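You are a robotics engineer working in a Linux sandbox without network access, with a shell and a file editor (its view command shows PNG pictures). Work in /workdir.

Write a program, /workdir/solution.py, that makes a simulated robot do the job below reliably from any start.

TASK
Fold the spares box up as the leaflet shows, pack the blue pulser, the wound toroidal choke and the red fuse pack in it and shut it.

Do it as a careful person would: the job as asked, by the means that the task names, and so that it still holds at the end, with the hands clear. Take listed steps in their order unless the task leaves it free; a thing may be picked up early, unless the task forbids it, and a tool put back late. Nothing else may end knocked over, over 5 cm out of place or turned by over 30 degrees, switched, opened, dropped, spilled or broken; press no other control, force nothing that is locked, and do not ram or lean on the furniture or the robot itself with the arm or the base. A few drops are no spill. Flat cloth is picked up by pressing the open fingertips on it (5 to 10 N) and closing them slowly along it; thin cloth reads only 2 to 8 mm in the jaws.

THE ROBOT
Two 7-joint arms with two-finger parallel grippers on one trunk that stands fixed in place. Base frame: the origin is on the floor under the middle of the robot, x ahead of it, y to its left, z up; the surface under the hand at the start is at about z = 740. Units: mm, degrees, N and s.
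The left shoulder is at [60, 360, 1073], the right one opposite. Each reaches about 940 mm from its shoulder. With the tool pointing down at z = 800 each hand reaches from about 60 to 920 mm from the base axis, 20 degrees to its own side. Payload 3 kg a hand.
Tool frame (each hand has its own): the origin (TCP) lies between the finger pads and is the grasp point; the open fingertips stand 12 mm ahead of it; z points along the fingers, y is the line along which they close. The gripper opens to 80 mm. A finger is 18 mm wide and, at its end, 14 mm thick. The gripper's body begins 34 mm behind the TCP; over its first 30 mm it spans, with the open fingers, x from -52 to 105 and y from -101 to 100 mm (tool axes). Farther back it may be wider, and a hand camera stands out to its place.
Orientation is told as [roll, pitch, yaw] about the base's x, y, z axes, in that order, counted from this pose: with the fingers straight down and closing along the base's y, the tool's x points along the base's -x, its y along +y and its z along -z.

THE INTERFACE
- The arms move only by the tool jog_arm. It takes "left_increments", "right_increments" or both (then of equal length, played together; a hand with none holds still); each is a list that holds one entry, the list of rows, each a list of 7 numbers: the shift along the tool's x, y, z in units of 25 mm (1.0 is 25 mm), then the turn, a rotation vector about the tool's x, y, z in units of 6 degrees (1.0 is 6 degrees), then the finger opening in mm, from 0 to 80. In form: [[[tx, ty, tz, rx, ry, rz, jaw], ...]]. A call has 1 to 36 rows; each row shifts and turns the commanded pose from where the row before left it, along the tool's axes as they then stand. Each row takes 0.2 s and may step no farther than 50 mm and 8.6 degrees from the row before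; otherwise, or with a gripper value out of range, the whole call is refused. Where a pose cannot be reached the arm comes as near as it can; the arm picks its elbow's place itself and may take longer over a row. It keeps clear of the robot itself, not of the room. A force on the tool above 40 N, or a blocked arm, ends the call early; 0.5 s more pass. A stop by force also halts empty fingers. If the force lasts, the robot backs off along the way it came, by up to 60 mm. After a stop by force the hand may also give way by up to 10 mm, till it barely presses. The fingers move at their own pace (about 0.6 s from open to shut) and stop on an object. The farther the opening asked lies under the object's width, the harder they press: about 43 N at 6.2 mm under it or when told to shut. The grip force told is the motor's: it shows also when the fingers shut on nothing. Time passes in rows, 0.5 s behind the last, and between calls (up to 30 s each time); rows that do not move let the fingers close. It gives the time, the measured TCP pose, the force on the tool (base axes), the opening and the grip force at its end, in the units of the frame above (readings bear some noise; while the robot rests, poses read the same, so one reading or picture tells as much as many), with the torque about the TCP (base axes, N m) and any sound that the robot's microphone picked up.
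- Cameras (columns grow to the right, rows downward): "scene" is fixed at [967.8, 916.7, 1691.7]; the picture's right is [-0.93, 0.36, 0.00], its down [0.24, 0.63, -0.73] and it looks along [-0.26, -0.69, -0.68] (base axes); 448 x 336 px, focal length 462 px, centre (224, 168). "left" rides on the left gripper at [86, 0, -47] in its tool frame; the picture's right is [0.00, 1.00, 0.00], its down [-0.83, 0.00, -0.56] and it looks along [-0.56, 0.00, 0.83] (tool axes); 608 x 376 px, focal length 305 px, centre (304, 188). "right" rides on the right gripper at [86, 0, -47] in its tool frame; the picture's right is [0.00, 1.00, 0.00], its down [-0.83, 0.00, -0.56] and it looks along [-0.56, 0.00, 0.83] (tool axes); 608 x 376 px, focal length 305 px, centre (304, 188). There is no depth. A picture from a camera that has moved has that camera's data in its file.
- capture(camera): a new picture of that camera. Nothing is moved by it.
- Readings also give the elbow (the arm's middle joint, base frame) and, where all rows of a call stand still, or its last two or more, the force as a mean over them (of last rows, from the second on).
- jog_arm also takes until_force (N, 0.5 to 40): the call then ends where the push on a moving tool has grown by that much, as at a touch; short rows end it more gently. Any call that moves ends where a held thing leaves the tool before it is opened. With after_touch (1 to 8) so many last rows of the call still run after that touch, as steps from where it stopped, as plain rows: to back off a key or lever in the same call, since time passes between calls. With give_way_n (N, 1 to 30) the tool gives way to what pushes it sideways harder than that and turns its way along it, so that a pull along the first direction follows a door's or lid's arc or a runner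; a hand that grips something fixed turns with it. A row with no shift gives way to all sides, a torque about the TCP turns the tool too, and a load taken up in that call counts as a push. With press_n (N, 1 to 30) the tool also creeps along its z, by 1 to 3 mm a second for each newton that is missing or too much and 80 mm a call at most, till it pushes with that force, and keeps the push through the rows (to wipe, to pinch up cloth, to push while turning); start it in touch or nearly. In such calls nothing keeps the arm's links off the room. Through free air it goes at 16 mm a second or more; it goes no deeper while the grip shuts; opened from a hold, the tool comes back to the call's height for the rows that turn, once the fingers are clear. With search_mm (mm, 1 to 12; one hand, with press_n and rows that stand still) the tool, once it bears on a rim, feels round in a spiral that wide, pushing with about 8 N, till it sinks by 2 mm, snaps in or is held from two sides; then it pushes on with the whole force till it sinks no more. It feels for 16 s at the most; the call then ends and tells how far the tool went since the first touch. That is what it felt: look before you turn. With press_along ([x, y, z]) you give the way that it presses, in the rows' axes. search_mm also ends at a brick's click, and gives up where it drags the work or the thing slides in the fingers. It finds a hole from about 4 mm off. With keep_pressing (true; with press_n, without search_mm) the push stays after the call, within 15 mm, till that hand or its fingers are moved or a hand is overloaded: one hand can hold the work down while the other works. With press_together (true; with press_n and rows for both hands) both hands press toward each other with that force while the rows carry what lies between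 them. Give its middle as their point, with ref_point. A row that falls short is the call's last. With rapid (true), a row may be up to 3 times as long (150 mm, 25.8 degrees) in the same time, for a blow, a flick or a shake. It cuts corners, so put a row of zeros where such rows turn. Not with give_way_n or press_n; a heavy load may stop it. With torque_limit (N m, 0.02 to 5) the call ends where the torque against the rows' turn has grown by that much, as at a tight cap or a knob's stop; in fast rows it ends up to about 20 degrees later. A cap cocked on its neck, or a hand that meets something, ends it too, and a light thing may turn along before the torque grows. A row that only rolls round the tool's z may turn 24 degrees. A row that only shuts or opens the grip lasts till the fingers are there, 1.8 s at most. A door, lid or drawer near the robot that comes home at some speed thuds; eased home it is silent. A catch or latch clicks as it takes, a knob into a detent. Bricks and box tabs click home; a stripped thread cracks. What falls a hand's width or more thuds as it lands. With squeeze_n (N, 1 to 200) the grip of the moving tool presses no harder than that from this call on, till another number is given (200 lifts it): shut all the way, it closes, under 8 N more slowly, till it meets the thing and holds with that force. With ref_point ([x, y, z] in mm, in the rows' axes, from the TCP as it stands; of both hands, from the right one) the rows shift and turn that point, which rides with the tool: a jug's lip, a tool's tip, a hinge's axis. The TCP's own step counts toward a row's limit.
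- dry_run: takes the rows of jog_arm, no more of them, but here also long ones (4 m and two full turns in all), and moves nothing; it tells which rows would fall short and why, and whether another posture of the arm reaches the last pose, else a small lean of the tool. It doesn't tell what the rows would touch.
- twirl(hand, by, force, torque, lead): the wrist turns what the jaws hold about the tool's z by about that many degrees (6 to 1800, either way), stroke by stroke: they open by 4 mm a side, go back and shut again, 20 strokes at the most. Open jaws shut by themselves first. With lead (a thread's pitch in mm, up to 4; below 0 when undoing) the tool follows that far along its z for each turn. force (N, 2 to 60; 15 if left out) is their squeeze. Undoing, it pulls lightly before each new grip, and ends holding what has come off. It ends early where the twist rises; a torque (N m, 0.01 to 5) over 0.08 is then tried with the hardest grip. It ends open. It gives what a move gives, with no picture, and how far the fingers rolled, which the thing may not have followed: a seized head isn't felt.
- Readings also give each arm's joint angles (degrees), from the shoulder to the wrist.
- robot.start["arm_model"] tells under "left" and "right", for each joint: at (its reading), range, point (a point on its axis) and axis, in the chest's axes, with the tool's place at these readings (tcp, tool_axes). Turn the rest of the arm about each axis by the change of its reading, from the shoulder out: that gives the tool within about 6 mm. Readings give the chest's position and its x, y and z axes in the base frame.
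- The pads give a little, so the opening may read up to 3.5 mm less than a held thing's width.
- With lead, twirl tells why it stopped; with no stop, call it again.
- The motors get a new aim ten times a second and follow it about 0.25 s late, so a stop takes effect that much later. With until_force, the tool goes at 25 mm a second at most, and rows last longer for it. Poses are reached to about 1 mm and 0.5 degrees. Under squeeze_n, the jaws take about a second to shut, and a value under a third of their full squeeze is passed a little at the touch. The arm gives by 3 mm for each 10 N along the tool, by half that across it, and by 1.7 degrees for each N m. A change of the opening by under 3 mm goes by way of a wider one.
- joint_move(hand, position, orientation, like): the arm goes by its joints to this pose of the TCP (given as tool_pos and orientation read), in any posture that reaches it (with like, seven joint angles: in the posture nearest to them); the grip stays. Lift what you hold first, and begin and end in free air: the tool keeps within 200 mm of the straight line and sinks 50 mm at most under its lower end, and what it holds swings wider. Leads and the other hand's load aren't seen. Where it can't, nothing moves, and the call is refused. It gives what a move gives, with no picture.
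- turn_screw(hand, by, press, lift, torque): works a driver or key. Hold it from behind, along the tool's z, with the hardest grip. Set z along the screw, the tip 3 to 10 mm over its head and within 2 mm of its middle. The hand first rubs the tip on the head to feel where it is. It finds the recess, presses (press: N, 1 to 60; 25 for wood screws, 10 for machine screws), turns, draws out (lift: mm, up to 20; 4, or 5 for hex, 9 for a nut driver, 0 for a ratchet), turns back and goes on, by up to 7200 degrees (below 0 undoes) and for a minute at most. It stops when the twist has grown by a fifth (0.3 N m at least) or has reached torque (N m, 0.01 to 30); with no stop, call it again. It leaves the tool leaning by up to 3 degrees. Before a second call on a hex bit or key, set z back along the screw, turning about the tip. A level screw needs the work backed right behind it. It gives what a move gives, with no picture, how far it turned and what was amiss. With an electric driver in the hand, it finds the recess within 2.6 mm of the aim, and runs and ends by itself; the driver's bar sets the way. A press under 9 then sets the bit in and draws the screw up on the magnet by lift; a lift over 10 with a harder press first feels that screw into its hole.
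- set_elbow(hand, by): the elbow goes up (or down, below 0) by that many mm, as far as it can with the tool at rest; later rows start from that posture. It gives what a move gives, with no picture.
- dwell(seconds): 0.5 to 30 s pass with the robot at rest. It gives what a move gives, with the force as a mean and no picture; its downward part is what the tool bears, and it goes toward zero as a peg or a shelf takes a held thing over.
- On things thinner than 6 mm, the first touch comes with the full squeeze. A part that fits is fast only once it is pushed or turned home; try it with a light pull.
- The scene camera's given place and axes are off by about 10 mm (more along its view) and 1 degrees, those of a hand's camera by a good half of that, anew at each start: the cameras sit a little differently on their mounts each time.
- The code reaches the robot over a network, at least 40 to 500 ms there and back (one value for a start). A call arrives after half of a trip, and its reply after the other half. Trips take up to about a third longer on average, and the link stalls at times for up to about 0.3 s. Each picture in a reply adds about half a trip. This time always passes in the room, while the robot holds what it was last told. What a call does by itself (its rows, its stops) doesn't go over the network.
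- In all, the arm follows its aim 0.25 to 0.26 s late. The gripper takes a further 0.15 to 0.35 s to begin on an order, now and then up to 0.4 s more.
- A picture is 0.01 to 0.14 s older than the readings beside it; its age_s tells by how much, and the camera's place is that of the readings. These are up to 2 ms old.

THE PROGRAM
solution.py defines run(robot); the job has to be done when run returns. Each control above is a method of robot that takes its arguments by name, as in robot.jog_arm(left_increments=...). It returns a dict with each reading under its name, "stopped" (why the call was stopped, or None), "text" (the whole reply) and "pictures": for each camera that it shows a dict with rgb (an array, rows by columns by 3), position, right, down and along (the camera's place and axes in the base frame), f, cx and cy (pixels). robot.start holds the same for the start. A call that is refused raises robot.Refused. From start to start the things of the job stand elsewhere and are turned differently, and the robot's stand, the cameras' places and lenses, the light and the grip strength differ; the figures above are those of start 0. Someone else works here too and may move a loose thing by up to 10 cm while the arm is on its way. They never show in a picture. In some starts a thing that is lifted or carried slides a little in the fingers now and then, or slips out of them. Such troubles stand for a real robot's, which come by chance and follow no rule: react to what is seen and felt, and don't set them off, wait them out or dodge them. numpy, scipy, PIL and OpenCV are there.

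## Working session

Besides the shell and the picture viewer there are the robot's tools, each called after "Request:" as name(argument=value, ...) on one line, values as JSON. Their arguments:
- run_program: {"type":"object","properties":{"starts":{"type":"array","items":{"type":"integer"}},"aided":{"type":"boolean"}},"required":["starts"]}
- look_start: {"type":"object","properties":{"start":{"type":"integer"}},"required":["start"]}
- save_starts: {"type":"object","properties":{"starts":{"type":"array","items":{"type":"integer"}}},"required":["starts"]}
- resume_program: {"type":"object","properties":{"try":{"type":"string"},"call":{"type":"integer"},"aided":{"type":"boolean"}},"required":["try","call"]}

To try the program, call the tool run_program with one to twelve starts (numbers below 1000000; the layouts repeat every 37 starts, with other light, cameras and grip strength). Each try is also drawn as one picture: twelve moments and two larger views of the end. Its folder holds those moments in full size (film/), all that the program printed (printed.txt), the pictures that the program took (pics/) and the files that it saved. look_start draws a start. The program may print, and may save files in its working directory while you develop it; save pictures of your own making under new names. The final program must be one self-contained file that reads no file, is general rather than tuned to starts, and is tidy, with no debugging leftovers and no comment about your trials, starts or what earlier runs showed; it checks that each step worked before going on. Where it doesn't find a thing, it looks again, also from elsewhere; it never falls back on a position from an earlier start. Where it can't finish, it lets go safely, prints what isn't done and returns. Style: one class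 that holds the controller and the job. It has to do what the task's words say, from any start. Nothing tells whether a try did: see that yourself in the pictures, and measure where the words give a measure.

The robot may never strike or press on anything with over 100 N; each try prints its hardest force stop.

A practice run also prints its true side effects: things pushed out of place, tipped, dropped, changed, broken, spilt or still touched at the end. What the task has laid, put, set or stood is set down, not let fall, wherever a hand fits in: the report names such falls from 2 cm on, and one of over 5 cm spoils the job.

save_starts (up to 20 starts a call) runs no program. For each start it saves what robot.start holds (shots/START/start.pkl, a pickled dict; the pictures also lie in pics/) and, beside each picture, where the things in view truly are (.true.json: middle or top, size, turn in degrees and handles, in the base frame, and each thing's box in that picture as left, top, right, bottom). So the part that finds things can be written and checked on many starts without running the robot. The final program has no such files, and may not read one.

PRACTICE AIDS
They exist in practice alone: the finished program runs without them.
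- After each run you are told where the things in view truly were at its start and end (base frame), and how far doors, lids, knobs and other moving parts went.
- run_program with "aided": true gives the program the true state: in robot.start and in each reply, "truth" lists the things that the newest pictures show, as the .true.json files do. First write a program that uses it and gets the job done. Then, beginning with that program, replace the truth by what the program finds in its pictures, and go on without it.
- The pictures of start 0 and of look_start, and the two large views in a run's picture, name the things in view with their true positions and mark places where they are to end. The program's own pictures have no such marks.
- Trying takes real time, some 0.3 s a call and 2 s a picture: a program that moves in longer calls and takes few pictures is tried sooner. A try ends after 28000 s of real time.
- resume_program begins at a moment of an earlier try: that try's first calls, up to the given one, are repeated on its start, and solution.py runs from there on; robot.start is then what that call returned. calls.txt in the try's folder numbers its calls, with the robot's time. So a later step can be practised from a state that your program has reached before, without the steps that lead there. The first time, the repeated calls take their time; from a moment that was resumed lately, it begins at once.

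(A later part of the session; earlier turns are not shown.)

```bash
cd /workdir && sed -n 900,1398p solution.py
```

```text
            path += [on_face(a) for a in sweep[::-2]] + [across(22, .8 * width, lean, n=2)]
        self.go(hand, *path, across(width + 15, width, n=3))

    def fold_sides(self):
        left, right, y = 'left side', 'right side', 65 * self.crowding(0)
        self.step('raising the first side', lambda: self.angle[left] > 22,
                  lambda: self.fold_panel(left, 76, 10, (112, -y), 14), {left: 38})
        self.step('folding the second side', lambda: self.angle[right] > 72,
                  lambda: self.fold_panel(right, 156, 15, (-115, y), 12),
                  {right: 82, 'right front ear': -25, 'right back ear': -25})
        self.step('folding the first side', lambda: self.angle[left] > 72,
                  lambda: self.fold_panel(left, 156, 20, (128, -y), 5),
                  {left: 82, 'left front ear': -20, 'left back ear': -20})

    def fold_ear(self, ear, side, end):
        """Swings an ear inward with the pad of the outer finger; low at first, lest the side lean in."""
        hand, jaw, bend_to = self.lid_hand if end > 0 else self.tray_hand, 32, 157 + 3 * end

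        def at(angle, z):
            off = CARD / 2 + 7 * abs(cos(angle)) + FINGER * abs(sin(angle))
            return to(side * (SIDE_X - 40 * sin(angle) + off * cos(angle) - 7 - jaw / 2),
                      end * (EAR_Y + 40 * cos(angle) + off * sin(angle)), z)

        hold = to(end * min(self.stagger(), 35), -end * 115, az=-end * 90, lx=0, ly=-end * 18, jaw=70)
        gap = 7 + SIDE_WIDTH * max(0, cos(self.angle[PANELS[ear][0]]))
        start = dict(at(min(-20, self.angle[ear]), 11), az=end * 90, lx=0, ly=end * 12, jaw=jaw + 2 * gap)
        self.hold_and_reach(hand, start, hold)
        self.go(hand, to(jaw=jaw, n=2), *(at(a, 11) for a in (-15, 0, 15, 30, 45)), at(60, 14), at(75, 18), at(90, 20),
                *(at(a, 20) for a in np.linspace(102, bend_to, 5)), to(n=18),
                *(at(a, 24) for a in np.linspace(bend_to - 15, 45, 5)))

    def fold_ears(self):
        for end, name in ((-1, 'front'), (1, 'back')):
            for side, ear in ((-1, f'left {name} ear'), (1, f'right {name} ear')):
                self.step(f'folding a {name} ear', lambda: self.angle[ear] > 73,
                          lambda: self.fold_ear(ear, side, end), {ear: 85})

    def back_hold(self):
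        return to(-self.stagger(), 114, az=90, lx=0, ly=20, jaw=50)

    def curl_front(self):
        """Creases the inner wall and stands it up. A push down on its edge keeps the narrow wall top flat."""
        hand, width = self.tray_hand, 46

        def across(distance, z, **more):
            return to(0, -INNER_Y - distance, z, **more)

        def on_edge(angle):
            overlap = np.interp(angle, (25, 90), (5, 18))
            return across(FINGER - 4 + width * cos(angle), max(2.5, 2 + width * sin(angle) - overlap))

        def on_face(angle):
            return across(*(vec(FINGER, 3) + 27 * heading(angle) + CARD / 2 * heading(angle - 90)), n=2)

        now = self.front_slope()
        first = float(np.clip(now - 20, 12, 50))
        start = across(width + 15, SKIM if now < 12 else on_edge(first)['z'], az=-90, lx=0, ly=0, jaw=12)
        self.hold_and_reach(hand, start, self.back_hold(), press=25)
        if now < 12:
            self.lift_edge(hand, across, vec(0, -1), width, 66, crush=5)
        self.go(hand, dict(on_edge(first), n=3), *(on_edge(a) for a in np.linspace(first, 90, 10)[1:]),
                *(on_face(a) for a in (115, 132, 149)), to(n=8), across(2, 32, n=2), across(28, 55, n=2))

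    def front_slope(self):
        return sum(self.angle[panel] for panel in FRONT)

    def raise_front(self):
        hand, room = self.tray_hand, self.crowding(1)

        def at(angle):
            return to(y=-WALL_Y - 50 * cos(angle) + 20 * sin(angle / 9), z=22 + 49 * sin(angle), ly=angle / 9)

        self.hold_and_reach(hand, to(20 * room, -135, 22, az=0, lx=10 * room, ly=0, jaw=60), self.back_hold())
        self.go(hand, to(y=-130, jaw=0, n=6), *(at(a) for a in np.linspace(10, 88, 9)), to(n=10),
                to(y=-105, jaw=70, ly=0, n=4), to(y=-115, z=110, n=2))

    def roll_front(self):
        """Stands the front wall up, rolls the inner wall down over the ears and presses its tabs into the slots."""
        hand, x = self.tray_hand, max(0, self.stagger() - 22)

        def pad(y, z, jaw=60, n=2):
            """Places the end of the inner finger's pad. As the jaws narrow, the outer finger stands the wall up."""
            return to(x, *vec(y, z) - jaw / 2 * heading(16), ly=-16, jaw=jaw, n=n)

        if self.angle['wall top'] + self.angle['inner wall'] < 98:
            start, *over = (pad(-155, 57, 20), pad(-124, 58, n=3), pad(-103, 65), pad(-70, 66, n=3), pad(-58, 55),
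                            pad(-56, 53, 48), pad(-54, 51, 38))
        else:  # it has been rolled over before and has sprung back
            start, *over = pad(-55, 58, 80), *(pad(jaw - 85, 42 + jaw / 4.5, jaw, 3) for jaw in range(80, 30, -10))
        on_back_ears = to(0, EAR_Y + 2, az=90, lx=0, ly=20, jaw=80)
        self.hold_and_reach(hand, dict(start, az=0, lx=0), on_back_ears, height=48, press=12)
        self.go(self.lid_hand, to(y=EAR_Y - 1, z=42, jaw=61, n=5))
        self.go(hand, *over, pad(-53, 49, 29, 3), pad(-52, 18, 29, 7))
        self.go(hand, to(y=-73, z=13, jaw=0, n=3), to(n=2))
        for _ in range(4):  # rocking works the wall top round between the fingers
            self.go(hand, to(y=-EAR_Y, z=12, ly=-8, n=4))
            self.go(hand, to(y=-EAR_Y, z=10, ly=0, n=4))
            if self.reading[hand + '_width'] < 12:
                break
        # The hold has splayed the back ears, so they are pushed in again.
        self.go(self.lid_hand, to(y=80, z=58, n=2), to(y=112, n=2), to(z=34, n=2), to(y=EAR_Y + 2, n=5), to(n=2),
                to(y=100, n=3), to(-20, 115, 80, n=2))
        self.press_tabs()

    def press_tabs(self):
        """Presses with the palm. In a slack grip that bears on the outside, the tabs can find their slots."""
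        hand, told = self.tray_hand, ''
        for _ in range(5):
            inward = self.interpolate(hand, [to(y=2 - EAR_Y, n=3), to(y=6 - EAR_Y, n=6), to(n=4)])
            told += self.jog({hand: inward}, squeeze_n=2, press_n=30)
            self.aim[hand][2] = self.measured(hand)[2] - ARM_GIVE * self.force(hand)[2]
            told += self.go(hand, to(z=3, n=3), to(y=-EAR_Y, n=2), to(n=3), squeeze_n=200)
            if 'click' in told:
                break
        self.go(hand, to(z=9, n=2), to(jaw=70, n=4))
        if 'click' in told:  # a last press on its top sets the double wall square
            self.go(hand, to(z=62, n=3), to(jaw=0, n=5), to(y=1 - EAR_Y, z=55, n=2))
            self.bear_on(hand, lambda depth: to(z=52 - depth), vec(0, 0, 1), 11, 32)

    def fold_front(self):
        def edge_height():
            return self.outlines(self.angle)['inner wall'][1, 2] - TABLE

        self.step('lifting the inner wall', lambda: self.front_slope() > 55,
                  self.curl_front, dict(zip(FRONT, (0, 15, 58))))
        self.step('raising the front wall', lambda: edge_height() > 68,
                  self.raise_front, dict(zip(FRONT, (41, 12, 38))))
        self.step('locking the inner wall', lambda: self.front_slope() > 255,
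                  self.roll_front, dict(zip(FRONT, (89, 85, 95))))

    def slide_needed(self, lid_places, tray_places, most, height):
        """The slide along y that brings these places (x, y, az, lx, ly) in easy reach.

        The hands need room from that height up, and the box had best end no farther than most from its first place.
        """
        slid, obstacles = self.box_axes[:, 1] @ (self.origin - self.first_origin), self.obstacles()

        def drawbacks(slide):
            poses = [(hand, self.in_base(hand, vec(x, y + slide, 0, *turn, 30)))
                     for hand, places in ((self.lid_hand, lid_places), (self.tray_hand, tray_places))
                     for x, y, *turn in places]
            stretches = [self.stretch(hand, pose) for hand, pose in poses]
            room = min(10, *(self.clearance(hand, self.backed(pose, height), obstacles) for hand, pose in poses))
            astray = max(most, slid + slide) - min(0, slide) / 2
            return max(ARM_SPAN, *stretches), astray - 2 * room, -min(ARM_CRAMPED, *stretches), abs(slide)

        best = min(np.arange(-260, 240, 5.), key=drawbacks)
        return best if abs(best) > 18 or drawbacks(0)[0] > ARM_SPAN + 5 else 0

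    def slide_blank(self, distance):
        """Draws the flat blank along its length with the fingertips. A hand that pushes leans, lest it dig in."""
        y, lean = (-20, 15) if distance > 0 else (-115, 0)
        places = self.station({self.lid_hand: to(-50, y + 250, az=90, lx=0, ly=0, jaw=60),
                               self.tray_hand: to(45, y, az=-90, lx=0, ly=lean, jaw=60)})
        self.move({hand: [dict(place, z=14), to(z=7, n=3), to(z=.5 + FINGER * sin(place['ly']), n=3),
                          to(y=place['y'] + distance, n=int(abs(distance) / 8) + 2), to(z=14, n=3)]
                   for hand, place in places.items()})
        self.origin = self.origin + self.box_axes[:, 1] * distance * .8

    def slide_tray(self, distance):
        """Draws the box along its own length by its front wall."""
        hand, grip, rows = self.tray_hand, to(0, -EAR_Y, az=0, lx=0, ly=0, jaw=50), int(abs(distance) / 20) + 2
        aside = to(-65 - self.stagger(), 130 + max(distance, 0), az=90, lx=0, ly=0, jaw=50)
        self.station({hand: grip, self.lid_hand: aside})
        self.go(hand, dict(grip, z=22, n=5), to(jaw=0, n=5), to(y=distance - EAR_Y, n=rows), to(n=2), to(jaw=50, n=4))
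        self.origin = self.origin + self.box_axes[:, 1] * distance

    def bring_in_reach(self, slide, *needs):
        self.step('sliding the box into reach', lambda: not self.slide_needed(*needs),
                  lambda: slide(self.slide_needed(*needs)))

    def raise_lid(self):
        """Folds the back wall: one hand holds a side down while the other swings the lid up by its flap.

        That opens the flap's crease, so the flap is bent over again on the way back.
        """
        hand, holder, room = self.lid_hand, self.tray_hand, self.crowding(0)
        top, top_lean = 96 - 12 * room, 30 - 16 * room
        hold_lean = 16 + 12 * room + self.crowding(1) * (-14 if self.lid_is_far() else 7)
        now = max(0, self.angle['back wall'] + .75 * self.angle['lid'] - 2)

        def at(angle, lean, **more):
            radius = FLAP_Y - WALL_Y + 2 * ramp(angle, 25, top)
            tip = vec(WALL_Y, CARD / 2) + radius * heading(angle) + 19 * heading(90 + lean)
            return to(-46, *tip, lx=0, ly=-lean, **more)

        self.station({hand: dict(at(now, 0), y=at(now, 0)['y'] + 8, az=180, jaw=60),
                      holder: to(SIDE_X, -51, az=-90, lx=0, ly=-hold_lean, jaw=40)})
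        self.move({hand: [to(z=at(now, 0)['z'], n=5), at(now, 0, jaw=0, n=6)],
                   holder: [to(z=33, n=5), to(jaw=0, n=6), to(z=26, n=3)]})
        self.free_z = 200.0
        swing = [at(a, top_lean * ramp(a, 25, top)) for a in np.linspace(now + 6, top, 19)]
        with contextlib.suppress(InterruptedError):  # a swing that is cut short still has to be eased back
            self.go(hand, *swing, to(n=17), resumes=1)
        pose = self.place(hand)
        back = [at(*stage) for stage in np.linspace((azimuth(pose[1:3] - (WALL_Y, 0)) - 9, -pose[5]), (14, 47), 17)]
        self.go(hand, *back, to(n=11), *back[:-6:-1], at(34, 36, n=3), at(30, 12, n=6),
                to(jaw=60, n=4), to(z=self.free_z, n=3))
        self.go(holder, to(z=33, n=2), to(jaw=40, n=3))

    def fold_flap(self):
        self.step('folding the flap', lambda: self.angle['flap'] > 52,
                  lambda: self.fold_panel('flap', 112, 15, (53, -103), 11), {'flap': 64})

    def fold_lid(self):
        self.bring_in_reach(self.slide_tray, [(-134, 200, 180, 0, 0), (-15, 332, 90, -14, 0)],
                            [(134, 200, 0, 0, -12), (47, 192, 0, 16, 0), (0, -EAR_Y, 0, 0, 0)], -70, 0)
        self.fold_flap()
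        room = self.crowding(0)
        for wing, lean, hold_at in (('left wing', 11 + 5 * room, (124, -8 - 25 * room)),
                                    ('right wing', 11, (-124, 22 * room))):
            self.step('folding a wing', lambda: self.angle[wing] > 87,
                      lambda: self.fold_panel(wing, 178, lean, hold_at, lean), {wing: 95})
        self.fold_flap()
        self.bring_in_reach(self.slide_tray, [(-35, 283, 180, 0, 0), (-25, 290, 90, 0, 12)],
                            [(25, -120, -90, 0, -18)], 15, 30)

    def fold_tray(self):
        lid_places = [(-145, 0, 180, 0, 0), (90, 107, 90, 0, 12), (-90, 107, 90, 0, 12)]
        tray_places = [(145, 0, 0, 0, 0), (-90, -107, -90, 0, -12), (90, -107, -90, 0, -12), (0, -165, 0, 0, -15)]
        self.bring_in_reach(self.slide_blank, lid_places, tray_places, 40, HIGH_Z)
        self.fold_sides()
        self.fold_ears()
        self.fold_front()

    # ------------------------------------------------------------------ packing

    def obstacles(self, part=None, back_wall=None):
        """Points on the other parts, on the leaflet and, with its back wall at that angle, on the box."""
        outlines = [rectangle(centre, yaw, size, TABLE + size[2])
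                    for name, (centre, yaw, size) in self.parts.items() if name != part]
        if back_wall is not None:
            outlines += self.outlines(dict(self.angle, **{'back wall': back_wall})).values()
        outlines += list(np.linspace(self.leaflet[:2], self.leaflet[:1:-1], 12))
        return np.concatenate([along_outline(outline, 15)[0] for outline in outlines])

    def clearance(self, hand, pose, points):
        """The least gap between these points and the hand or forearm. Shut jaws are taken to hold a part."""
        axes, span = self.tool_axes(pose), pose[6] / 2 + FINGER_END
        fingers = ((-FINGER, FINGER), (-span, span), (4, 46)) if pose[6] else ((-32, 32), (-42, 42), (-4, 46))
        knuckles = (-FINGER, FINGER), (-span - 14, span + 14), (30, 46)
        boxes = np.array(HAND_BOXES + [fingers, knuckles])
        outside = abs(((points - pose[:3]) @ axes * (1, 1, -1))[:, None] - boxes.mean(2)) - np.ptp(boxes, axis=2) / 2
        gap = (np.linalg.norm(np.maximum(outside, 0), axis=2) + np.minimum(outside.max(2), 0)).min()
        wrist = self.wrist(hand, pose)
        forearm = unit(SHOULDER[hand] - wrist)
        nearest = wrist + np.outer(np.clip((points - wrist) @ forearm, -50, 400), forearm)
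        to_own_shoulder = (np.linalg.norm((vec(wrist, pose[:3]) - SHOULDER[hand])[:, :2], axis=1) - (0, 70)).min()
        return min(gap, np.linalg.norm(points - nearest, axis=1).min() - 70, (to_own_shoulder - 250) / 3)

    def cheapest(self, options, points, room):
        """Of options (cost, hand, poses), the best once a lack of room around the poses is added to the cost."""
        best = np.inf, None, None
        for cost, hand, poses in sorted(options, key=lambda option: option[0]):
            total = cost
            for pose in poses:
                if total < best[0]:
                    total = max(total, cost + 3 * (room - self.clearance(hand, pose, points)))
            if total < best[0]:
                best = total, hand, poses
        return best

    def plan_grasp(self, part, back_wall):
        """The least awkward grasp as (cost, hand, pose).

        The wrist leans back for a far part, and for one that stands on edge, so that it lies down when set down.
        """
        centre, yaw, size = self.parts[part]
        options = []
        for hand, turn in itertools.product(HANDS, range(0, 360, 15)):
            skew, az = abs(wrap(4 * turn)) / 4, wrap(yaw + turn, MID_AZIMUTH[hand])
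            jaw, twist = min(80, size[0] * abs(sin(turn)) + size[1] * abs(cos(turn)) + 20), abs(az - MID_AZIMUTH[hand])
            for lean, short in ((0, 0), (-10, 0), (10, 0), (20, 0), (30, 0), (40, 0), (42, 10), (45, 21)):
                tip = centre + vec(*-short * heading(az), max(4, 2 + FINGER * abs(sin(lean)), size[2] - 30))
                pose = vec(*tip, az, *-lean * heading(az), jaw)
                above, roll = self.backed(pose, HOVER), abs(self.posture(hand, pose)[6] - MID_ROLL)
                if not self.strain(hand, [pose, above]) and max(twist, roll) < 150:
                    cost = .6 * abs(lean) + .7 * skew + short + twist / 40
                    cost += self.stands(part) * 3 * max(0, 40 - lean * abs(heading(turn)[np.argmin(size[:2])]))
                    cost += 30 * sum(abs(pose - tried)[:4].max() < 10 for tried in self.tried_grasps)
                    cost += (hand == 'left') * (8 + max(0, -centre[1]) / 5)
                    options.append((cost, hand, [shifted(pose, (0, 0, up)) for up in (0, 50, 100)] + [above]))
        if not options:
            raise RuntimeError(f'the {part} is out of reach')
        cost, hand, poses = self.cheapest(options, self.obstacles(part, back_wall), 10)
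        return cost, hand, poses[0]

    def plan_carry(self, part, back_wall, hand, grasp, x, y, az):
        """A low way from a grasp to over a place, as (cost, poses). The hand comes upright on the way."""
        start, options = self.in_box(grasp), []
        low = 84 + np.hypot(*start[4:6]) / 2
        if abs(self.resolve(hand, to(az=az))[3] - MID_AZIMUTH[hand]) > 150:
            az += 180
        for z, turn, (share_x, share_y), out in itertools.product(
                (low, 130, 200), (0, -40, 40, -80, 80), ((.5, .5), (0, .7), (0, .2), (.7, 0)), (0, -30, 30, 70)):
            via = start[:2] + (vec(x, y) - start[:2]) * (share_x, share_y) + (out * np.sign(start[0]), 0)
            pose, poses = vec(*grasp[:2], TABLE + z, *grasp[3:6], 0), []
            midway = to(*via, az=start[3] + turn, lx=start[4] / 2, ly=start[5] / 2)
            for waypoint in (midway, to(x, y, lx=0, ly=0), to(az=az)):
                poses += self.interpolate(hand, [waypoint], pose)
                pose = poses[-1]
            cost = (z - low) / 4 + len(poses) / 8 + abs(out) / 30 + 20 * self.strain(hand, poses)
            options.append((cost, hand, poses))
        return self.cheapest(options, self.obstacles(part, back_wall), 12)[::2]

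    def park(self, hand):
        """Takes a hand away from the other one, then up and out to its own side."""
        back, out = (PARKING[hand] - self.origin) @ self.box_axes
        if np.linalg.norm(self.in_box(self.aim[hand])[:3] - out) > 30:
            aside = to(y=min(0, self.place(hand)[1])) if hand == self.tray_hand else to()
            self.travel(hand, self.upward(hand), aside, to(*back[:2], lx=0, ly=0), to(*back), to(*out))

    def backed(self, pose, rise):
        """The pose drawn back along the tool until it is that much higher."""
        axis = self.tool_axes(pose)[:, 2]
        return shifted(pose, axis * rise / axis[2])

    def hover(self, hand, pose):
        """Takes one hand to a pose by a high way, with the other out of its way."""
        way = []
        self.park(self.other(hand))
        if np.linalg.norm((pose - self.aim[hand])[[0, 1, 3]]) > 25:
            way = [self.within_reach(hand, dict(self.waypoint(end), z=HIGH_Z)) for end in (self.aim[hand], pose)]
        self.travel(hand, *way, dict(self.waypoint(pose), n=3))

    def pick(self, part):
        """Grips a part, after a look from close by. Returns the hand and its pose."""
        _, hand, grasp = self.plan_grasp(part, self.angle['back wall'])
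        for _ in range(4):
            self.hover(hand, self.backed(grasp, HOVER))
            self.locate(part, hand)
            _, hand, grasp = self.plan_grasp(part, self.angle['back wall'])
            if np.linalg.norm((self.backed(grasp, HOVER) - self.aim[hand])[[0, 1, 3]]) < 20:
                break
        self.tried_grasps.append(grasp)
        self.hover(hand, self.backed(grasp, HOVER))
        self.go(hand, dict(self.waypoint(self.backed(grasp, 32)), n=2), resumes=0)
        self.jog({hand: self.interpolate(hand, [dict(self.waypoint(grasp), n=4)])}, until_force=5)
        if self.aim[hand][2] > grasp[2] + 4:
            raise InterruptedError('the fingers came down on something')
        self.go(hand, to(jaw=0, n=4), resumes=0)
        if not min(self.parts[part][2][:2]) - 7 < self.reading[hand + '_width'] < grasp[6] - 5:
            raise InterruptedError('the grasp missed')
        self.carrier, self.tried_grasps = hand, []
        return hand, grasp

    def transfer(self, part, x, y, az, floor):
        """Carries a part to a place and sets it down with a light grip, in which it can settle flat."""
        hand, grasp = self.pick(part)
        width = self.reading[hand + '_width']
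        _, poses = self.plan_carry(part, self.angle['back wall'], hand, grasp, x, y, az)
        way = [self.waypoint(pose) for pose in poses]
        self.travel(hand, to(z=way[0]['z'], n=3), *way, to(z=floor + 12 + np.hypot(*grasp[4:6]) / 2, n=3))
        self.parts[part] = self.origin + self.box_axes @ (x, y, floor), *self.parts[part][1:]
        self.go(hand, to(n=2), to(z=floor + 3.5, n=5), squeeze_n=8, resumes=0)
        self.carrier = None
        self.go(hand, to(jaw=min(80, width + 10), n=4), to(z=75, n=4), squeeze_n=200)
        self.locate(part, hand)

    def let_go(self):
        """Opens the hands, after lowering a part that is held until it touches down."""
        for hand in HANDS:
            jaw = max(70, self.aim[hand][6])
            if hand == self.carrier and self.reading[hand + '_width'] > 15:
                self.jog({hand: self.interpolate(hand, [to(z=5, n=12)])}, until_force=3)
                jaw = min(80, self.reading[hand + '_width'] + 16)
            self.jog({hand: self.interpolate(hand, [to(jaw=jaw, n=4)])}, squeeze_n=200)
        self.carrier = None

    def barred_by_lid(self, part):
        def cost(back_wall):
            grasp_cost, hand, grasp = self.plan_grasp(part, back_wall)
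            return grasp_cost + self.plan_carry(part, back_wall, hand, grasp, *PLACES[part])[0]

        return cost(42) > cost(self.angle['back wall']) + 18

    def fetch(self, part):
        """Brings a part beside the box; toward the leaflet, since the table may end on the other side."""
        side = np.sign(self.box_axes[:, 0] @ (self.leaflet.mean(0) - self.origin))
        best, az, obstacles = vec(side * (150 if self.stands(part) else 127), 30), 90 + 90 * side, self.obstacles(part)

        def room(spot):
            pose = self.in_base('right', vec(*spot, 4, az, 0, 0, 0))
            return min(25, self.clearance('right', pose, obstacles)) - np.linalg.norm(spot - best) / 10

        spots = [best + (side * out, along) for out in range(0, 81, 20) for along in range(-110, 41, 10)]
        self.transfer(part, *max(spots, key=room), az, 0)

    def nudge(self, part):
        """Slides a part that lies in the box to its place, with the fingertips on its top."""
        hand = self.tray_hand
        self.hover(hand, self.in_base(hand, vec(0, 0, 110, -90, 0, 0, 0)))
        self.locate(part, hand)
        centre = self.parts[part][0]
        if self.over_floor(centre) and not self.stands(part):
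            self.go(hand, to(*((centre - self.origin) @ self.box_axes)[:2], 70, n=3), to(z=55, n=2))
            self.jog({hand: self.interpolate(hand, [to(z=15, n=26)])}, until_force=2.5)
            self.go(hand, to(z=self.place(hand)[2] - 1.5, n=3), to(*PLACES[part][:2], n=14), to(z=75, n=4))
            self.locate(part, hand)

    def put_in(self, part):
        if self.stands(part):
            self.fetch(part)
        elif self.over_floor(self.parts[part][0]):
            self.nudge(part)
        else:
            self.transfer(part, *PLACES[part], CARD)

    def stands(self, part):
        """Whether a part stands on edge, too tall for the box."""
        return self.parts[part][2][2] > 44

    def packed(self, part):
        """Whether a part lies about in its place, out of the way of the lid, its flap and its wings."""
        centre, yaw, size = self.parts[part]
        corners = ((rectangle(centre, yaw, size, TABLE) - self.origin) @ self.box_axes)[:, :2]
        clear = not self.stands(part) and abs(corners[:, 0]).max() < 72 and corners[:, 1].min() > -65
        return clear and np.linalg.norm(corners.mean(0) - PLACES[part][:2]) < 20

    def pack(self):
        for part in PARTS.keys() - self.parts.keys():
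            self.seek(part)
        for part in PARTS:
            self.step(f'fetching the {part}', lambda: not self.barred_by_lid(part), lambda: self.fetch(part), tries=5)
        self.step('folding the back wall', lambda: self.lid_slope() > 14, self.raise_lid, dict(zip(BACK, (24, 0, 66))))
        for part in 2 * list(PARTS):  # the second round puts back a part that a later one has pushed aside
            self.step(f'packing the {part}', lambda: self.packed(part), lambda: self.put_in(part), tries=6)

    # ------------------------------------------------------------------ shutting

    def shut_lid(self):
        """One hand swings the lid over; the other keeps the box from sliding and then tucks the flap in."""
        pusher, tucker, x = self.lid_hand, self.tray_hand, 26
        rest = min(self.lid_slope(), 35)
        wall_rises = (rest, 98) if self.angle['lid'] < 18 else (70, 155)  # a creased lid draws the wall up later

        def on_lid(slope, **more):
            wall = np.interp(slope, wall_rises, (rest, 90))
            lean = np.interp(slope, (28, 55, 130, 158, 170, 178), (12, 22, 22, 31, 31, 22))
            along = max(slope, 90 - lean)
            overlap = np.interp(slope, (30, 48, 60, 95), (20, 11, 11, 42))  # the dip draws the flap clear of the palm
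            corner = vec(WALL_Y, CARD / 2) + (TOP_Y - WALL_Y) * heading(wall) + (FLAP_Y - TOP_Y) * heading(slope)
            off = CARD / 2 + FINGER * abs(sin(along + lean))
            return to(-x, *corner - overlap * heading(along) + off * heading(along - 90), ly=lean, **more)

        def tuck(y, z, n=3):
            return to(x, y - FINGER * cos(18), z - FINGER * sin(18), n=n)

        start, to_shoulder = on_lid(rest - 3), unit(((SHOULDER[tucker] - self.origin) @ self.box_axes)[:2] - (x, -100))
        sway = 22 * to_shoulder[0] * max(0, -to_shoulder[1])  # leaning straight toward the shoulder keeps the elbow in
        start['y'] += 12 + FLAP_WIDTH * cos(rest + 50)
        self.station({pusher: dict(start, az=90, lx=0, jaw=40),
                      tucker: dict(tuck(-100, 30), az=-90, lx=0, ly=0, jaw=0)})
        self.move({pusher: [dict(start, n=6)], tucker: [tuck(-100, 110), dict(tuck(-100, 75), lx=sway, ly=-18)]})
        self.untwist(tucker)
        self.go(tucker, tuck(-100, 30), tuck(-82, 30))
        self.go(pusher, on_lid(rest - 3, n=3), *(on_lid(a) for a in np.linspace(rest + 2, 130, 20)))
        self.go(tucker, tuck(-118, 30), tuck(-118, 70))
        self.go(pusher, *(on_lid(a) for a in np.linspace(135, 158, 6)))
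        for reach in (-62, -55, -49):
            self.go(tucker, tuck(reach, 69, 8))
            self.move({pusher: [on_lid(166, n=5), to(n=2)], tucker: [tuck(reach, 66, 5)]})
            if self.force(pusher)[2] < 10:
                break
            self.go(pusher, on_lid(158, n=2))
        self.move({pusher: [on_lid(170, n=4)], tucker: [tuck(-69, 65, 4)]})
        self.go(tucker, tuck(-100, 66))
        self.go(pusher, on_lid(176, n=3), on_lid(181, n=4), to(n=10), to(z=75, n=3), to(y=130, z=150, ly=8, n=5))
        self.go(tucker, to(y=-95, z=85, lx=sway / 2, ly=-9, n=3))
        self.untwist(tucker)
        self.travel(tucker, to(y=-70, z=130, lx=0, ly=0, n=3))

    def lid_slope(self):
        return self.angle['back wall'] + self.angle['lid']

    def is_shut(self):
        return self.lid_slope() > 173 and self.angle['back wall'] > 78

    def shut(self):
        self.step('shutting the lid', self.is_shut, self.shut_lid, dict(zip(BACK, (89, 92, 87))))

    # ------------------------------------------------------------------ the job

    def run(self):
        to_do = {'finding the things': self.find_all, 'folding the tray': self.fold_tray,
                 'folding the lid': self.fold_lid, 'packing the parts': self.pack, 'shutting the box': self.shut}
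        try:
            for name, stage in list(to_do.items()):
                stage()
                del to_do[name]
        except (RuntimeError, InterruptedError, self.robot.Refused) as trouble:
            print(f'Stopped, since {trouble}. Not done: {", ".join(to_do)}.')
            with contextlib.suppress(InterruptedError, self.robot.Refused):
                self.let_go()
                self.rise()


def run(robot):
    BoxPacker(robot).run()
```

Request:
run_program(starts=[444,445,446,447,448,449,450,451,452,453,454,455])

```text
start 444: the program ran to its end; ended at 638 s after 293 calls; force stops 1, the hardest at 40 N; side effects: none; picture: runs/146_start444/film.png
truly, at the start (base frame, mm): spares box middle [618.0, 92.0, 741.0], turned -38.0 degrees; blue pulser middle [853.0, 108.0, 750.0], turned -40.0 degrees; spares box inside top [619.0, 93.0, 743.0], turned -38.0 degrees; wound toroidal choke middle [607.0, -269.0, 750.0], turned 133.0 degrees; red fuse pack middle [693.0, -104.0, 750.0], turned -79.0 degrees; spares box left back ear middle [599.0, 238.0, 741.0], turned to 0.0 degrees (shut 90.0, open 0.0); spares box left lid wing middle [670.0, 311.0, 741.0], turned to 0.0 degrees (shut 90.0, open 0.0); spares box back wall middle [682.0, 173.0, 741.0], turned to -0.0 degrees (shut 90.0, open 0.0); spares box lid middle [743.0, 250.0, 741.0], turned to 0.0 degrees (shut 90.0, open 0.0); spares box left side middle [535.0, 158.0, 741.0], turned to 0.0 degrees (shut 90.0, open 0.0); spares box lid flap middle [801.0, 323.0, 741.0], turned to 0.0 degrees (shut 90.0, open 0.0); spares box right back ear middle [764.0, 107.0, 741.0], turned to 0.0 degrees (shut 90.0, open 0.0); spares box right lid wing middle [819.0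, 193.0, 741.0], turned to 0.0 degrees (shut 90.0, open 0.0); spares box inner wall middle [520.0, -32.0, 741.0], turned to 0.0 degrees (shut 90.0, open 0.0); spares box right front ear middle [635.0, -56.0, 741.0], turned to -0.0 degrees (shut 90.0, open 0.0); spares box left front ear middle [470.0, 75.0, 741.0], turned to -0.0 degrees (shut 90.0, open 0.0)
truly, at the end (base frame, mm): spares box wall top middle [479.0, -105.0, 790.0], turned to 84.9 degrees (shut 90.0, open 0.0); spares box lid middle [531.0, -40.0, 790.0], turned to 92.4 degrees (shut 90.0, open 0.0); spares box lid flap middle [485.0, -99.0, 770.0], turned to 87.2 degrees (shut 90.0, open 0.0); spares box inner wall middle [482.0, -102.0, 766.0], turned to 94.3 degrees (shut 90.0, open 0.0); spares box front wall middle [477.0, -108.0, 766.0], turned to 89.4 degrees (shut 90.0, open 0.0); spares box back wall middle [576.0, 18.0, 766.0], turned to 87.4 degrees (shut 90.0, open 0.0); spares box right lid wing middle [587.0, -88.0, 772.0], turned to 98.5 degrees (shut 90.0, open 0.0); spares box right side middle [590.0, -96.0, 766.0], turned to 90.1 degrees (shut 90.0, open 0.0); spares box left lid wing middle [470.0, 3.0, 772.0], turned to 98.6 degrees (shut 90.0, open 0.0); spares box left side middle [462.0, 5.0, 766.0], turned to 89.3 degrees (shut 90.0, open 0.0); leaflet middle [919.0, -151.0, 873.0], turned -129.0 degrees
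truly, parts that move: spares box left back ear turns from 90 (shut) to 0 (open) degrees: 0 at the start, -46.5 to 96.9 on the way, 89.4 at the end; spares box left lid wing turns from 90 (shut) to 0 (open) degrees: 0 at the start, -0.1 to 172 on the way, 98.6 at the end; spares box back wall turns from 90 (shut) to 0 (open) degrees: -0 at the start, -0.8 to 90.5 on the way, 87.4 at the end; spares box lid turns from 90 (shut) to 0 (open) degrees: 0 at the start, -0.4 to 92.4 on the way, 92.4 at the end; spares box left side turns from 90 (shut) to 0 (open) degrees: 0 at the start, 0 to 151.5 on the way, 89.3 at the end; spares box lid flap turns from 90 (shut) to 0 (open) degrees: 0 at the start, 0 to 122.3 on the way, 87.2 at the end; spares box right back ear turns from 90 (shut) to 0 (open) degrees: 0 at the start, -43.6 to 96.2 on the way, 89.4 at the end; spares box right lid wing turns from 90 (shut) to 0 (open) degrees: 0 at the start, 0 to 171.6 on the way, 98.5 at the end

start 445: the program ran to its end; ended at 621 s after 275 calls; force stops 0; side effects: none; picture: runs/146_start445/film.png
truly, at the start (base frame, mm): spares box middle [553.0, 31.0, 741.0], turned -91.0 degrees; blue pulser middle [772.0, -183.0, 750.0], turned 91.0 degrees; spares box inside top [555.0, 31.0, 743.0], turned -91.0 degrees; wound toroidal choke middle [447.0, -240.0, 750.0], turned -167.0 degrees; red fuse pack middle [642.0, -201.0, 750.0], turned 151.0 degrees; leaflet middle [588.0, -381.0, 873.0], turned 179.0 degrees; spares box left back ear middle [658.0, 134.0, 741.0], turned to 0.0 degrees (shut 90.0, open 0.0); spares box left side middle [555.0, 136.0, 741.0], turned to -0.0 degrees (shut 90.0, open 0.0); spares box left lid wing middle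 [759.0, 122.0, 741.0], turned to 0.0 degrees (shut 90.0, open 0.0); spares box back wall middle [656.0, 28.0, 741.0], turned to -0.0 degrees (shut 90.0, open 0.0); spares box left front ear middle [450.0, 138.0, 741.0], turned to -0.0 degrees (shut 90.0, open 0.0); spares box lid middle [754.0, 26.0, 741.0], turned to 0.0 degrees (shut 90.0, open 0.0); spares box front wall middle [450.0, 33.0, 741.0], turned to -0.0 degrees (shut 90.0, open 0.0); spares box right back ear middle [654.0, -77.0, 741.0], turned to 0.0 degrees (shut 90.0, open 0.0); spares box lid flap middle [848.0, 24.0, 741.0], turned to 0.0 degrees (shut 90.0, open 0.0); spares box wall top middle [422.0, 33.0, 741.0], turned to -0.0 degrees (shut 90.0, open 0.0)
truly, at the end (base frame, mm): spares box middle [437.0, 27.0, 741.0], turned -88.0 degrees; spares box inside top [439.0, 27.0, 743.0], turned -88.0 degrees; spares box wall top middle [361.0, 24.0, 790.0], turned to 81.5 degrees (shut 90.0, open 0.0); spares box lid middle [444.0, 27.0, 788.0], turned to 93.3 degrees (shut 90.0, open 0.0); spares box lid flap middle [370.0, 25.0, 768.0], turned to 86.4 degrees (shut 90.0, open 0.0); spares box inner wall middle [365.0, 24.0, 767.0], turned to 97.5 degrees (shut 90.0, open 0.0); spares box front wall middle [358.0, 24.0, 766.0], turned to 89.5 degrees (shut 90.0, open 0.0); spares box back wall middle [517.0, 30.0, 766.0], turned to 87.5 degrees (shut 90.0, open 0.0); spares box right lid wing middle [444.0, -47.0, 770.0], turned to 98.5 degrees (shut 90.0, open 0.0); spares box right side middle [440.0, -54.0, 766.0], turned to 89.5 degrees (shut 90.0, open 0.0); spares box left lid wing middle [439.0, 101.0, 770.0], turned to 98.7 degrees (shut 90.0, open 0.0); spares box left side middle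 [434.0, 109.0, 766.0], turned to 89.3 degrees (shut 90.0, open 0.0); leaflet middle [588.0, -381.0, 873.0], turned 179.0 degrees
truly, parts that move: spares box left back ear turns from 90 (shut) to 0 (open) degrees: 0 at the start, -54.8 to 95.6 on the way, 89.5 at the end; spares box left side turns from 90 (shut) to 0 (open) degrees: -0 at the start, -0 to 153.8 on the way, 89.3 at the end; spares box left lid wing turns from 90 (shut) to 0 (open) degrees: 0 at the start, 0 to 172 on the way, 98.7 at the end; spares box back wall turns from 90 (shut) to 0 (open) degrees: -0 at the start, -0.8 to 90.5 on the way, 87.5 at the end; spares box left front ear turns from 90 (shut) to 0 (open) degrees: -0 at the start, -54.8 to 91 on the way, 89.6 at the end; spares box lid turns from 90 (shut) to 0 (open) degrees: 0 at the start, -0.3 to 93.3 on the way, 93.3 at the end; spares box front wall turns from 90 (shut) to 0 (open) degrees: -0 at the start, -0.2 to 90.7 on the way, 89.5 at the end; spares box right back ear turns from 90 (shut) to 0 (open) degrees: 0 at the start, -60.2 to 96.4 on the way, 89.4 at the end

start 446: the program ran to its end; ended at 642 s after 296 calls; force stops 0; side effects: none; picture: runs/146_start446/film.png
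truly, at the start (base frame, mm): spares box middle [456.0, 159.0, 741.0], turned -43.0 degrees; blue pulser middle [899.0, 335.0, 750.0], turned 22.0 degrees; spares box inside top [457.0, 160.0, 743.0], turned -43.0 degrees; wound toroidal choke middle [560.0, -57.0, 750.0], turned -56.0 degrees; red fuse pack middle [604.0, 22.0, 750.0], turned -137.0 degrees; spares box left lid wing middle [527.0, 373.0, 741.0], turned to 0.0 degrees (shut 90.0, open 0.0); spares box left back ear middle [450.0, 306.0, 741.0], turned to 0.0 degrees (shut 90.0, open 0.0); spares box lid middle [594.0, 305.0, 741.0], turned to 0.0 degrees (shut 90.0, open 0.0); spares box lid flap middle [658.0, 373.0, 741.0], turned to 0.0 degrees (shut 90.0, open 0.0); spares box back wall middle [527.0, 234.0, 741.0], turned to -0.0 degrees (shut 90.0, open 0.0); spares box right front ear middle [460.0, 10.0, 741.0], turned to -0.0 degrees (shut 90.0, open 0.0); spares box left side middle [379.0, 232.0, 741.0], turned to 0.0 degrees (shut 90.0, open 0.0); spares box right lid wing middle [666.0, 242.0, 741.0], turned to 0.0 degrees (shut 90.0, open 0.0); spares box right side middle [532.0, 86.0, 741.0], turned to 0.0 degrees (shut 90.0, open 0.0); spares box inner wall middle [347.0, 45.0, 741.0], turned to 0.0 degrees (shut 90.0, open 0.0); spares box wall top middle [366.0, 64.0, 741.0], turned to -0.0 degrees (shut 90.0, open 0.0)
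truly, at the end (base frame, mm): spares box wall top middle [362.0, 34.0, 790.0], turned to 84.5 degrees (shut 90.0, open 0.0); spares box lid middle [417.0, 96.0, 789.0], turned to 93.1 degrees (shut 90.0, open 0.0); spares box lid flap middle [367.0, 40.0, 768.0], turned to 86.6 degrees (shut 90.0, open 0.0); spares box inner wall middle [364.0, 37.0, 766.0], turned to 94.6 degrees (shut 90.0, open 0.0); spares box front wall middle [360.0, 31.0, 766.0], turned to 89.4 degrees (shut 90.0, open 0.0); spares box back wall middle [466.0, 150.0, 766.0], turned to 87.5 degrees (shut 90.0, open 0.0); spares box right lid wing middle [471.0, 44.0, 771.0], turned to 98.7 degrees (shut 90.0, open 0.0); spares box right side middle [473.0, 36.0, 766.0], turned to 89.5 degrees (shut 90.0, open 0.0); spares box left lid wing middle [360.0, 143.0, 771.0], turned to 98.9 degrees (shut 90.0, open 0.0); spares box left side middle [352.0, 145.0, 766.0], turned to 89.4 degrees (shut 90.0, open 0.0); leaflet middle [823.0, -22.0, 873.0], turned -131.0 degrees
truly, parts that move: spares box left lid wing turns from 90 (shut) to 0 (open) degrees: 0 at the start, 0 to 172 on the way, 98.9 at the end; spares box left back ear turns from 90 (shut) to 0 (open) degrees: 0 at the start, -46.2 to 94 on the way, 89.4 at the end; spares box lid turns from 90 (shut) to 0 (open) degrees: 0 at the start, -0.3 to 93.1 on the way, 93.1 at the end; spares box lid flap turns from 90 (shut) to 0 (open) degrees: 0 at the start, 0 to 122.1 on the way, 86.6 at the end; spares box back wall turns from 90 (shut) to 0 (open) degrees: -0 at the start, -1 to 90.5 on the way, 87.5 at the end; spares box right front ear turns from 90 (shut) to 0 (open) degrees: -0 at the start, -55.4 to 90.9 on the way, 89.6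 at the end; spares box left side turns from 90 (shut) to 0 (open) degrees: 0 at the start, 0 to 151.6 on the way, 89.4 at the end; spares box right lid wing turns from 90 (shut) to 0 (open) degrees: 0 at the start, 0 to 172 on the way, 98.7 at the end

start 447: the program ran to its end; ended at 736 s after 315 calls; force stops 2, the hardest at 40 N; side effects: none; picture: runs/146_start447/film.png
truly, at the start (base frame, mm): spares box middle [572.0, 82.0, 741.0], turned -59.0 degrees; blue pulser middle [883.0, 85.0, 750.0], turned -49.0 degrees; spares box inside top [574.0, 83.0, 743.0], turned -59.0 degrees; wound toroidal choke middle [775.0, -5.0, 750.0], turned -177.0 degrees; red fuse pack middle [513.0, -185.0, 750.0], turned 100.0 degrees; spares box left side middle [517.0, 173.0, 741.0], turned to 0.0 degrees (shut 90.0, open 0.0); spares box left back ear middle [605.0, 226.0, 741.0], turned to 0.0 degrees (shut 90.0, open 0.0); spares box left front ear middle [428.0, 118.0, 741.0], turned to -0.0 degrees (shut 90.0, open 0.0); spares box back wall middle [660.0, 136.0, 741.0], turned to -0.0 degrees (shut 90.0, open 0.0); spares box front wall middle [484.0, 29.0, 741.0], turned to -0.0 degrees (shut 90.0, open 0.0); spares box wall top middle [460.0, 14.0, 741.0], turned to -0.0 degrees (shut 90.0, open 0.0); spares box left lid wing middle [697.0, 270.0, 741.0], turned to 0.0 degrees (shut 90.0, open 0.0); spares box inner wall middle [437.0, 0.0, 741.0], turned to 0.0 degrees (shut 90.0, open 0.0); spares box lid middle [744.0, 187.0, 741.0], turned to 0.0 degrees (shut 90.0, open 0.0); spares box right side middle [627.0, -8.0, 741.0], turned to 0.0 degrees (shut 90.0, open 0.0); spares box right back ear middle [715.0, 45.0,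 741.0], turned to 0.0 degrees (shut 90.0, open 0.0)
truly, at the end (base frame, mm): spares box wall top middle [446.0, -16.0, 790.0], turned to 85.0 degrees (shut 90.0, open 0.0); spares box lid middle [513.0, 31.0, 787.0], turned to 92.3 degrees (shut 90.0, open 0.0); spares box inner wall middle [449.0, -14.0, 766.0], turned to 94.1 degrees (shut 90.0, open 0.0); spares box lid flap middle [452.0, -12.0, 766.0], turned to 87.8 degrees (shut 90.0, open 0.0); spares box front wall middle [443.0, -18.0, 766.0], turned to 89.4 degrees (shut 90.0, open 0.0); spares box back wall middle [574.0, 73.0, 766.0], turned to 89.3 degrees (shut 90.0, open 0.0); spares box right lid wing middle [553.0, -32.0, 769.0], turned to 98.8 degrees (shut 90.0, open 0.0); spares box right side middle [555.0, -39.0, 766.0], turned to 90.4 degrees (shut 90.0, open 0.0); spares box left lid wing middle [469.0, 90.0, 769.0], turned to 98.8 degrees (shut 90.0, open 0.0); spares box left side middle [462.0, 95.0, 766.0], turned to 89.4 degrees (shut 90.0, open 0.0); leaflet middle [902.0, -110.0, 873.0], turned -135.0 degrees; small toroid middle [832.0, 401.0, 757.0], turned -135.0 degrees
truly, parts that move: spares box left side turns from 90 (shut) to 0 (open) degrees: 0 at the start, 0 to 150.6 on the way, 89.4 at the end; spares box left back ear turns from 90 (shut) to 0 (open) degrees: 0 at the start, -43 to 94.7 on the way, 89.5 at the end; spares box left front ear turns from 90 (shut) to 0 (open) degrees: -0 at the start, -43 to 94.6 on the way, 89.6 at the end; spares box back wall turns from 90 (shut) to 0 (open) degrees: -0 at the start, -0.8 to 90.5 on the way, 89.3 at the end; spares box front wall turns from 90 (shut) to 0 (open) degrees: -0 at the start, -0.3 to 90.7 on the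 way, 89.4 at the end; spares box wall top turns from 90 (shut) to 0 (open) degrees: -0 at the start, -0 to 88.4 on the way, 85 at the end; spares box left lid wing turns from 90 (shut) to 0 (open) degrees: 0 at the start, -0.1 to 172 on the way, 98.8 at the end; spares box inner wall turns from 90 (shut) to 0 (open) degrees: 0 at the start, -0.1 to 130.4 on the way, 94.1 at the end
fetching the blue pulser: a hand was stopped

start 448: the program ran to its end; ended at 708 s after 349 calls; force stops 1, the hardest at 40 N; side effects: none; picture: runs/146_start448/film.png
truly, at the start (base frame, mm): spares box middle [505.0, -14.0, 741.0], turned -90.0 degrees; blue pulser middle [556.0, -195.0, 750.0], turned -71.0 degrees; spares box inside top [507.0, -14.0, 743.0], turned -90.0 degrees; wound toroidal choke middle [652.0, -195.0, 750.0], turned 15.0 degrees; red fuse pack middle [365.0, -227.0, 750.0], turned -136.0 degrees; leaflet middle [515.0, -393.0, 873.0], turned 176.0 degrees; spares box left lid wing middle [710.0, 80.0, 741.0], turned to 0.0 degrees (shut 90.0, open 0.0); spares box left back ear middle [609.0, 91.0, 741.0], turned to 0.0 degrees (shut 90.0, open 0.0); spares box lid middle [707.0, -15.0, 741.0], turned to 0.0 degrees (shut 90.0, open 0.0); spares box left side middle [506.0, 92.0, 741.0], turned to 0.0 degrees (shut 90.0, open 0.0); spares box back wall middle [609.0, -15.0, 741.0], turned to -0.0 degrees (shut 90.0, open 0.0); spares box lid flap middle [800.0, -16.0, 741.0], turned to 0.0 degrees (shut 90.0, open 0.0); spares box right front ear middle [400.0, -119.0, 741.0], turned to -0.0 degrees (shut 90.0, open 0.0); spares box right side middle [505.0, -120.0, 741.0], turned to 0.0 degrees (shut 90.0, open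 0.0); spares box right lid wing middle [709.0, -111.0, 741.0], turned to 0.0 degrees (shut 90.0, open 0.0); spares box left front ear middle [401.0, 92.0, 741.0], turned to -0.0 degrees (shut 90.0, open 0.0)
truly, at the end (base frame, mm): spares box middle [417.0, -21.0, 741.0], turned -87.0 degrees; spares box wall top middle [341.0, -24.0, 790.0], turned to 83.6 degrees (shut 90.0, open 0.0); spares box lid middle [424.0, -20.0, 790.0], turned to 92.0 degrees (shut 90.0, open 0.0); spares box lid flap middle [349.0, -24.0, 771.0], turned to 87.5 degrees (shut 90.0, open 0.0); spares box inner wall middle [345.0, -24.0, 767.0], turned to 95.5 degrees (shut 90.0, open 0.0); spares box front wall middle [338.0, -25.0, 766.0], turned to 89.4 degrees (shut 90.0, open 0.0); spares box back wall middle [497.0, -17.0, 766.0], turned to 87.4 degrees (shut 90.0, open 0.0); spares box right lid wing middle [425.0, -95.0, 772.0], turned to 98.5 degrees (shut 90.0, open 0.0); spares box right side middle [421.0, -102.0, 766.0], turned to 90.5 degrees (shut 90.0, open 0.0); spares box left lid wing middle [417.0, 54.0, 772.0], turned to 98.7 degrees (shut 90.0, open 0.0); spares box left side middle [413.0, 61.0, 766.0], turned to 89.3 degrees (shut 90.0, open 0.0); leaflet middle [515.0, -393.0, 873.0], turned 176.0 degrees
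truly, parts that move: spares box left lid wing turns from 90 (shut) to 0 (open) degrees: 0 at the start, 0 to 172 on the way, 98.7 at the end; spares box left back ear turns from 90 (shut) to 0 (open) degrees: 0 at the start, -46.8 to 96.6 on the way, 89.4 at the end; spares box lid turns from 90 (shut) to 0 (open) degrees: 0 at the start, -0.4 to 92 on the way, 92 at the end; spares box left side turns from 90 (shut) to 0 (open) degrees: 0 at the start, 0 to 151.6 on the way, 89.3 at the end; spares box back wall turns from 90 (shut) to 0 (open) degrees: -0 at the start, -0.5 to 90.5 on the way, 87.4 at the end; spares box lid flap turns from 90 (shut) to 0 (open) degrees: 0 at the start, 0 to 123.5 on the way, 87.5 at the end; spares box right front ear turns from 90 (shut) to 0 (open) degrees: -0 at the start, -54.6 to 90.1 on the way, 89.6 at the end; spares box right side turns from 90 (shut) to 0 (open) degrees: 0 at the start, 0 to 154.7 on the way, 90.5 at the end
packing the wound toroidal choke: the grasp missed
packing the wound toroidal choke: the grasp missed
packing the wound toroidal choke: the grasp missed
packing the wound toroidal choke: the grasp missed

start 449: the program ran to its end; ended at 576 s after 264 calls; force stops 2, the hardest at 40 N; side effects: none; picture: runs/146_start449/film.png
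truly, at the start (base frame, mm): spares box middle [511.0, 4.0, 741.0], turned -66.0 degrees; blue pulser middle [845.0, -111.0, 750.0], turned 109.0 degrees; spares box inside top [512.0, 5.0, 743.0], turned -66.0 degrees; wound toroidal choke middle [710.0, -126.0, 750.0], turned 60.0 degrees; red fuse pack middle [448.0, -247.0, 750.0], turned 123.0 degrees; leaflet middle [627.0, -397.0, 873.0], turned -179.0 degrees; spares box left back ear middle [563.0, 142.0, 741.0], turned to 0.0 degrees (shut 90.0, open 0.0); spares box left side middle [469.0, 101.0, 741.0], turned to 0.0 degrees (shut 90.0, open 0.0); spares box back wall middle [606.0, 45.0, 741.0], turned to -0.0 degrees (shut 90.0, open 0.0); spares box right front ear middle [457.0, -135.0, 741.0], turned to -0.0 degrees (shut 90.0, open 0.0); spares box left lid wing middle [660.0, 173.0, 741.0], turned to 0.0 degrees (shut 90.0, open 0.0); spares box lid middle [695.0, 84.0, 741.0], turned to -0.0 degrees (shut 90.0, open 0.0); spares box left front ear middle [373.0, 59.0, 741.0], turned to -0.0 degrees (shut 90.0, open 0.0); spares box right side middle [553.0, -93.0, 741.0], turned to -0.0 degrees (shut 90.0, open 0.0); spares box front wall middle [416.0, -37.0, 741.0], turned to -0.0 degrees (shut 90.0, open 0.0); spares box right back ear middle [647.0, -52.0, 741.0], turned to 0.0 degrees (shut 90.0, open 0.0)
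truly, at the end (base frame, mm): spares box wall top middle [436.0, -47.0, 790.0], turned to 81.4 degrees (shut 90.0, open 0.0); spares box lid middle [511.0, -12.0, 789.0], turned to 92.3 degrees (shut 90.0, open 0.0); spares box lid flap middle [443.0, -43.0, 768.0], turned to 87.6 degrees (shut 90.0, open 0.0); spares box inner wall middle [439.0, -45.0, 767.0], turned to 97.6 degrees (shut 90.0, open 0.0); spares box front wall middle [433.0, -48.0, 766.0], turned to 89.5 degrees (shut 90.0, open 0.0); spares box back wall middle [577.0, 19.0, 766.0], turned to 88.4 degrees (shut 90.0, open 0.0); spares box right lid wing middle [539.0, -81.0, 770.0], turned to 98.7 degrees (shut 90.0, open 0.0); spares box right side middle [539.0, -89.0, 766.0], turned to 90.2 degrees (shut 90.0, open 0.0); spares box left lid wing middle [477.0, 54.0, 770.0], turned to 98.4 degrees (shut 90.0, open 0.0); spares box left side middle [471.0, 60.0, 766.0], turned to 89.3 degrees (shut 90.0, open 0.0); small toroid middle [922.0, 45.0, 757.0], turned 180.0 degrees; leaflet middle [627.0, -397.0, 873.0], turned -179.0 degrees
truly, parts that move: spares box left back ear turns from 90 (shut) to 0 (open) degrees: 0 at the start, -44.3 to 94 on the way, 89.5 at the end; spares box left side turns from 90 (shut) to 0 (open) degrees: 0 at the start, 0 to 150.9 on the way, 89.3 at the end; spares box back wall turns from 90 (shut) to 0 (open) degrees: -0 at the start, -0.6 to 90.5 on the way, 88.4 at the end; spares box right front ear turns from 90 (shut) to 0 (open) degrees: -0 at the start, -55.2 to 90.2 on the way, 89.6 at the end; spares box left lid wing turns from 90 (shut) to 0 (open) degrees: 0 at the start, -0.1 to 172 on the way, 98.4 at the end; spares box lid turns from 90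 (shut) to 0 (open) degrees: -0 at the start, -0.1 to 92.3 on the way, 92.3 at the end; spares box left front ear turns from 90 (shut) to 0 (open) degrees: -0 at the start, -44.4 to 90.4 on the way, 89.6 at the end; spares box right side turns from 90 (shut) to 0 (open) degrees: -0 at the start, -0 to 153.9 on the way, 90.2 at the end

start 450: the program ran to its end; ended at 715 s after 290 calls; force stops 0; side effects: none; picture: runs/146_start450/film.png
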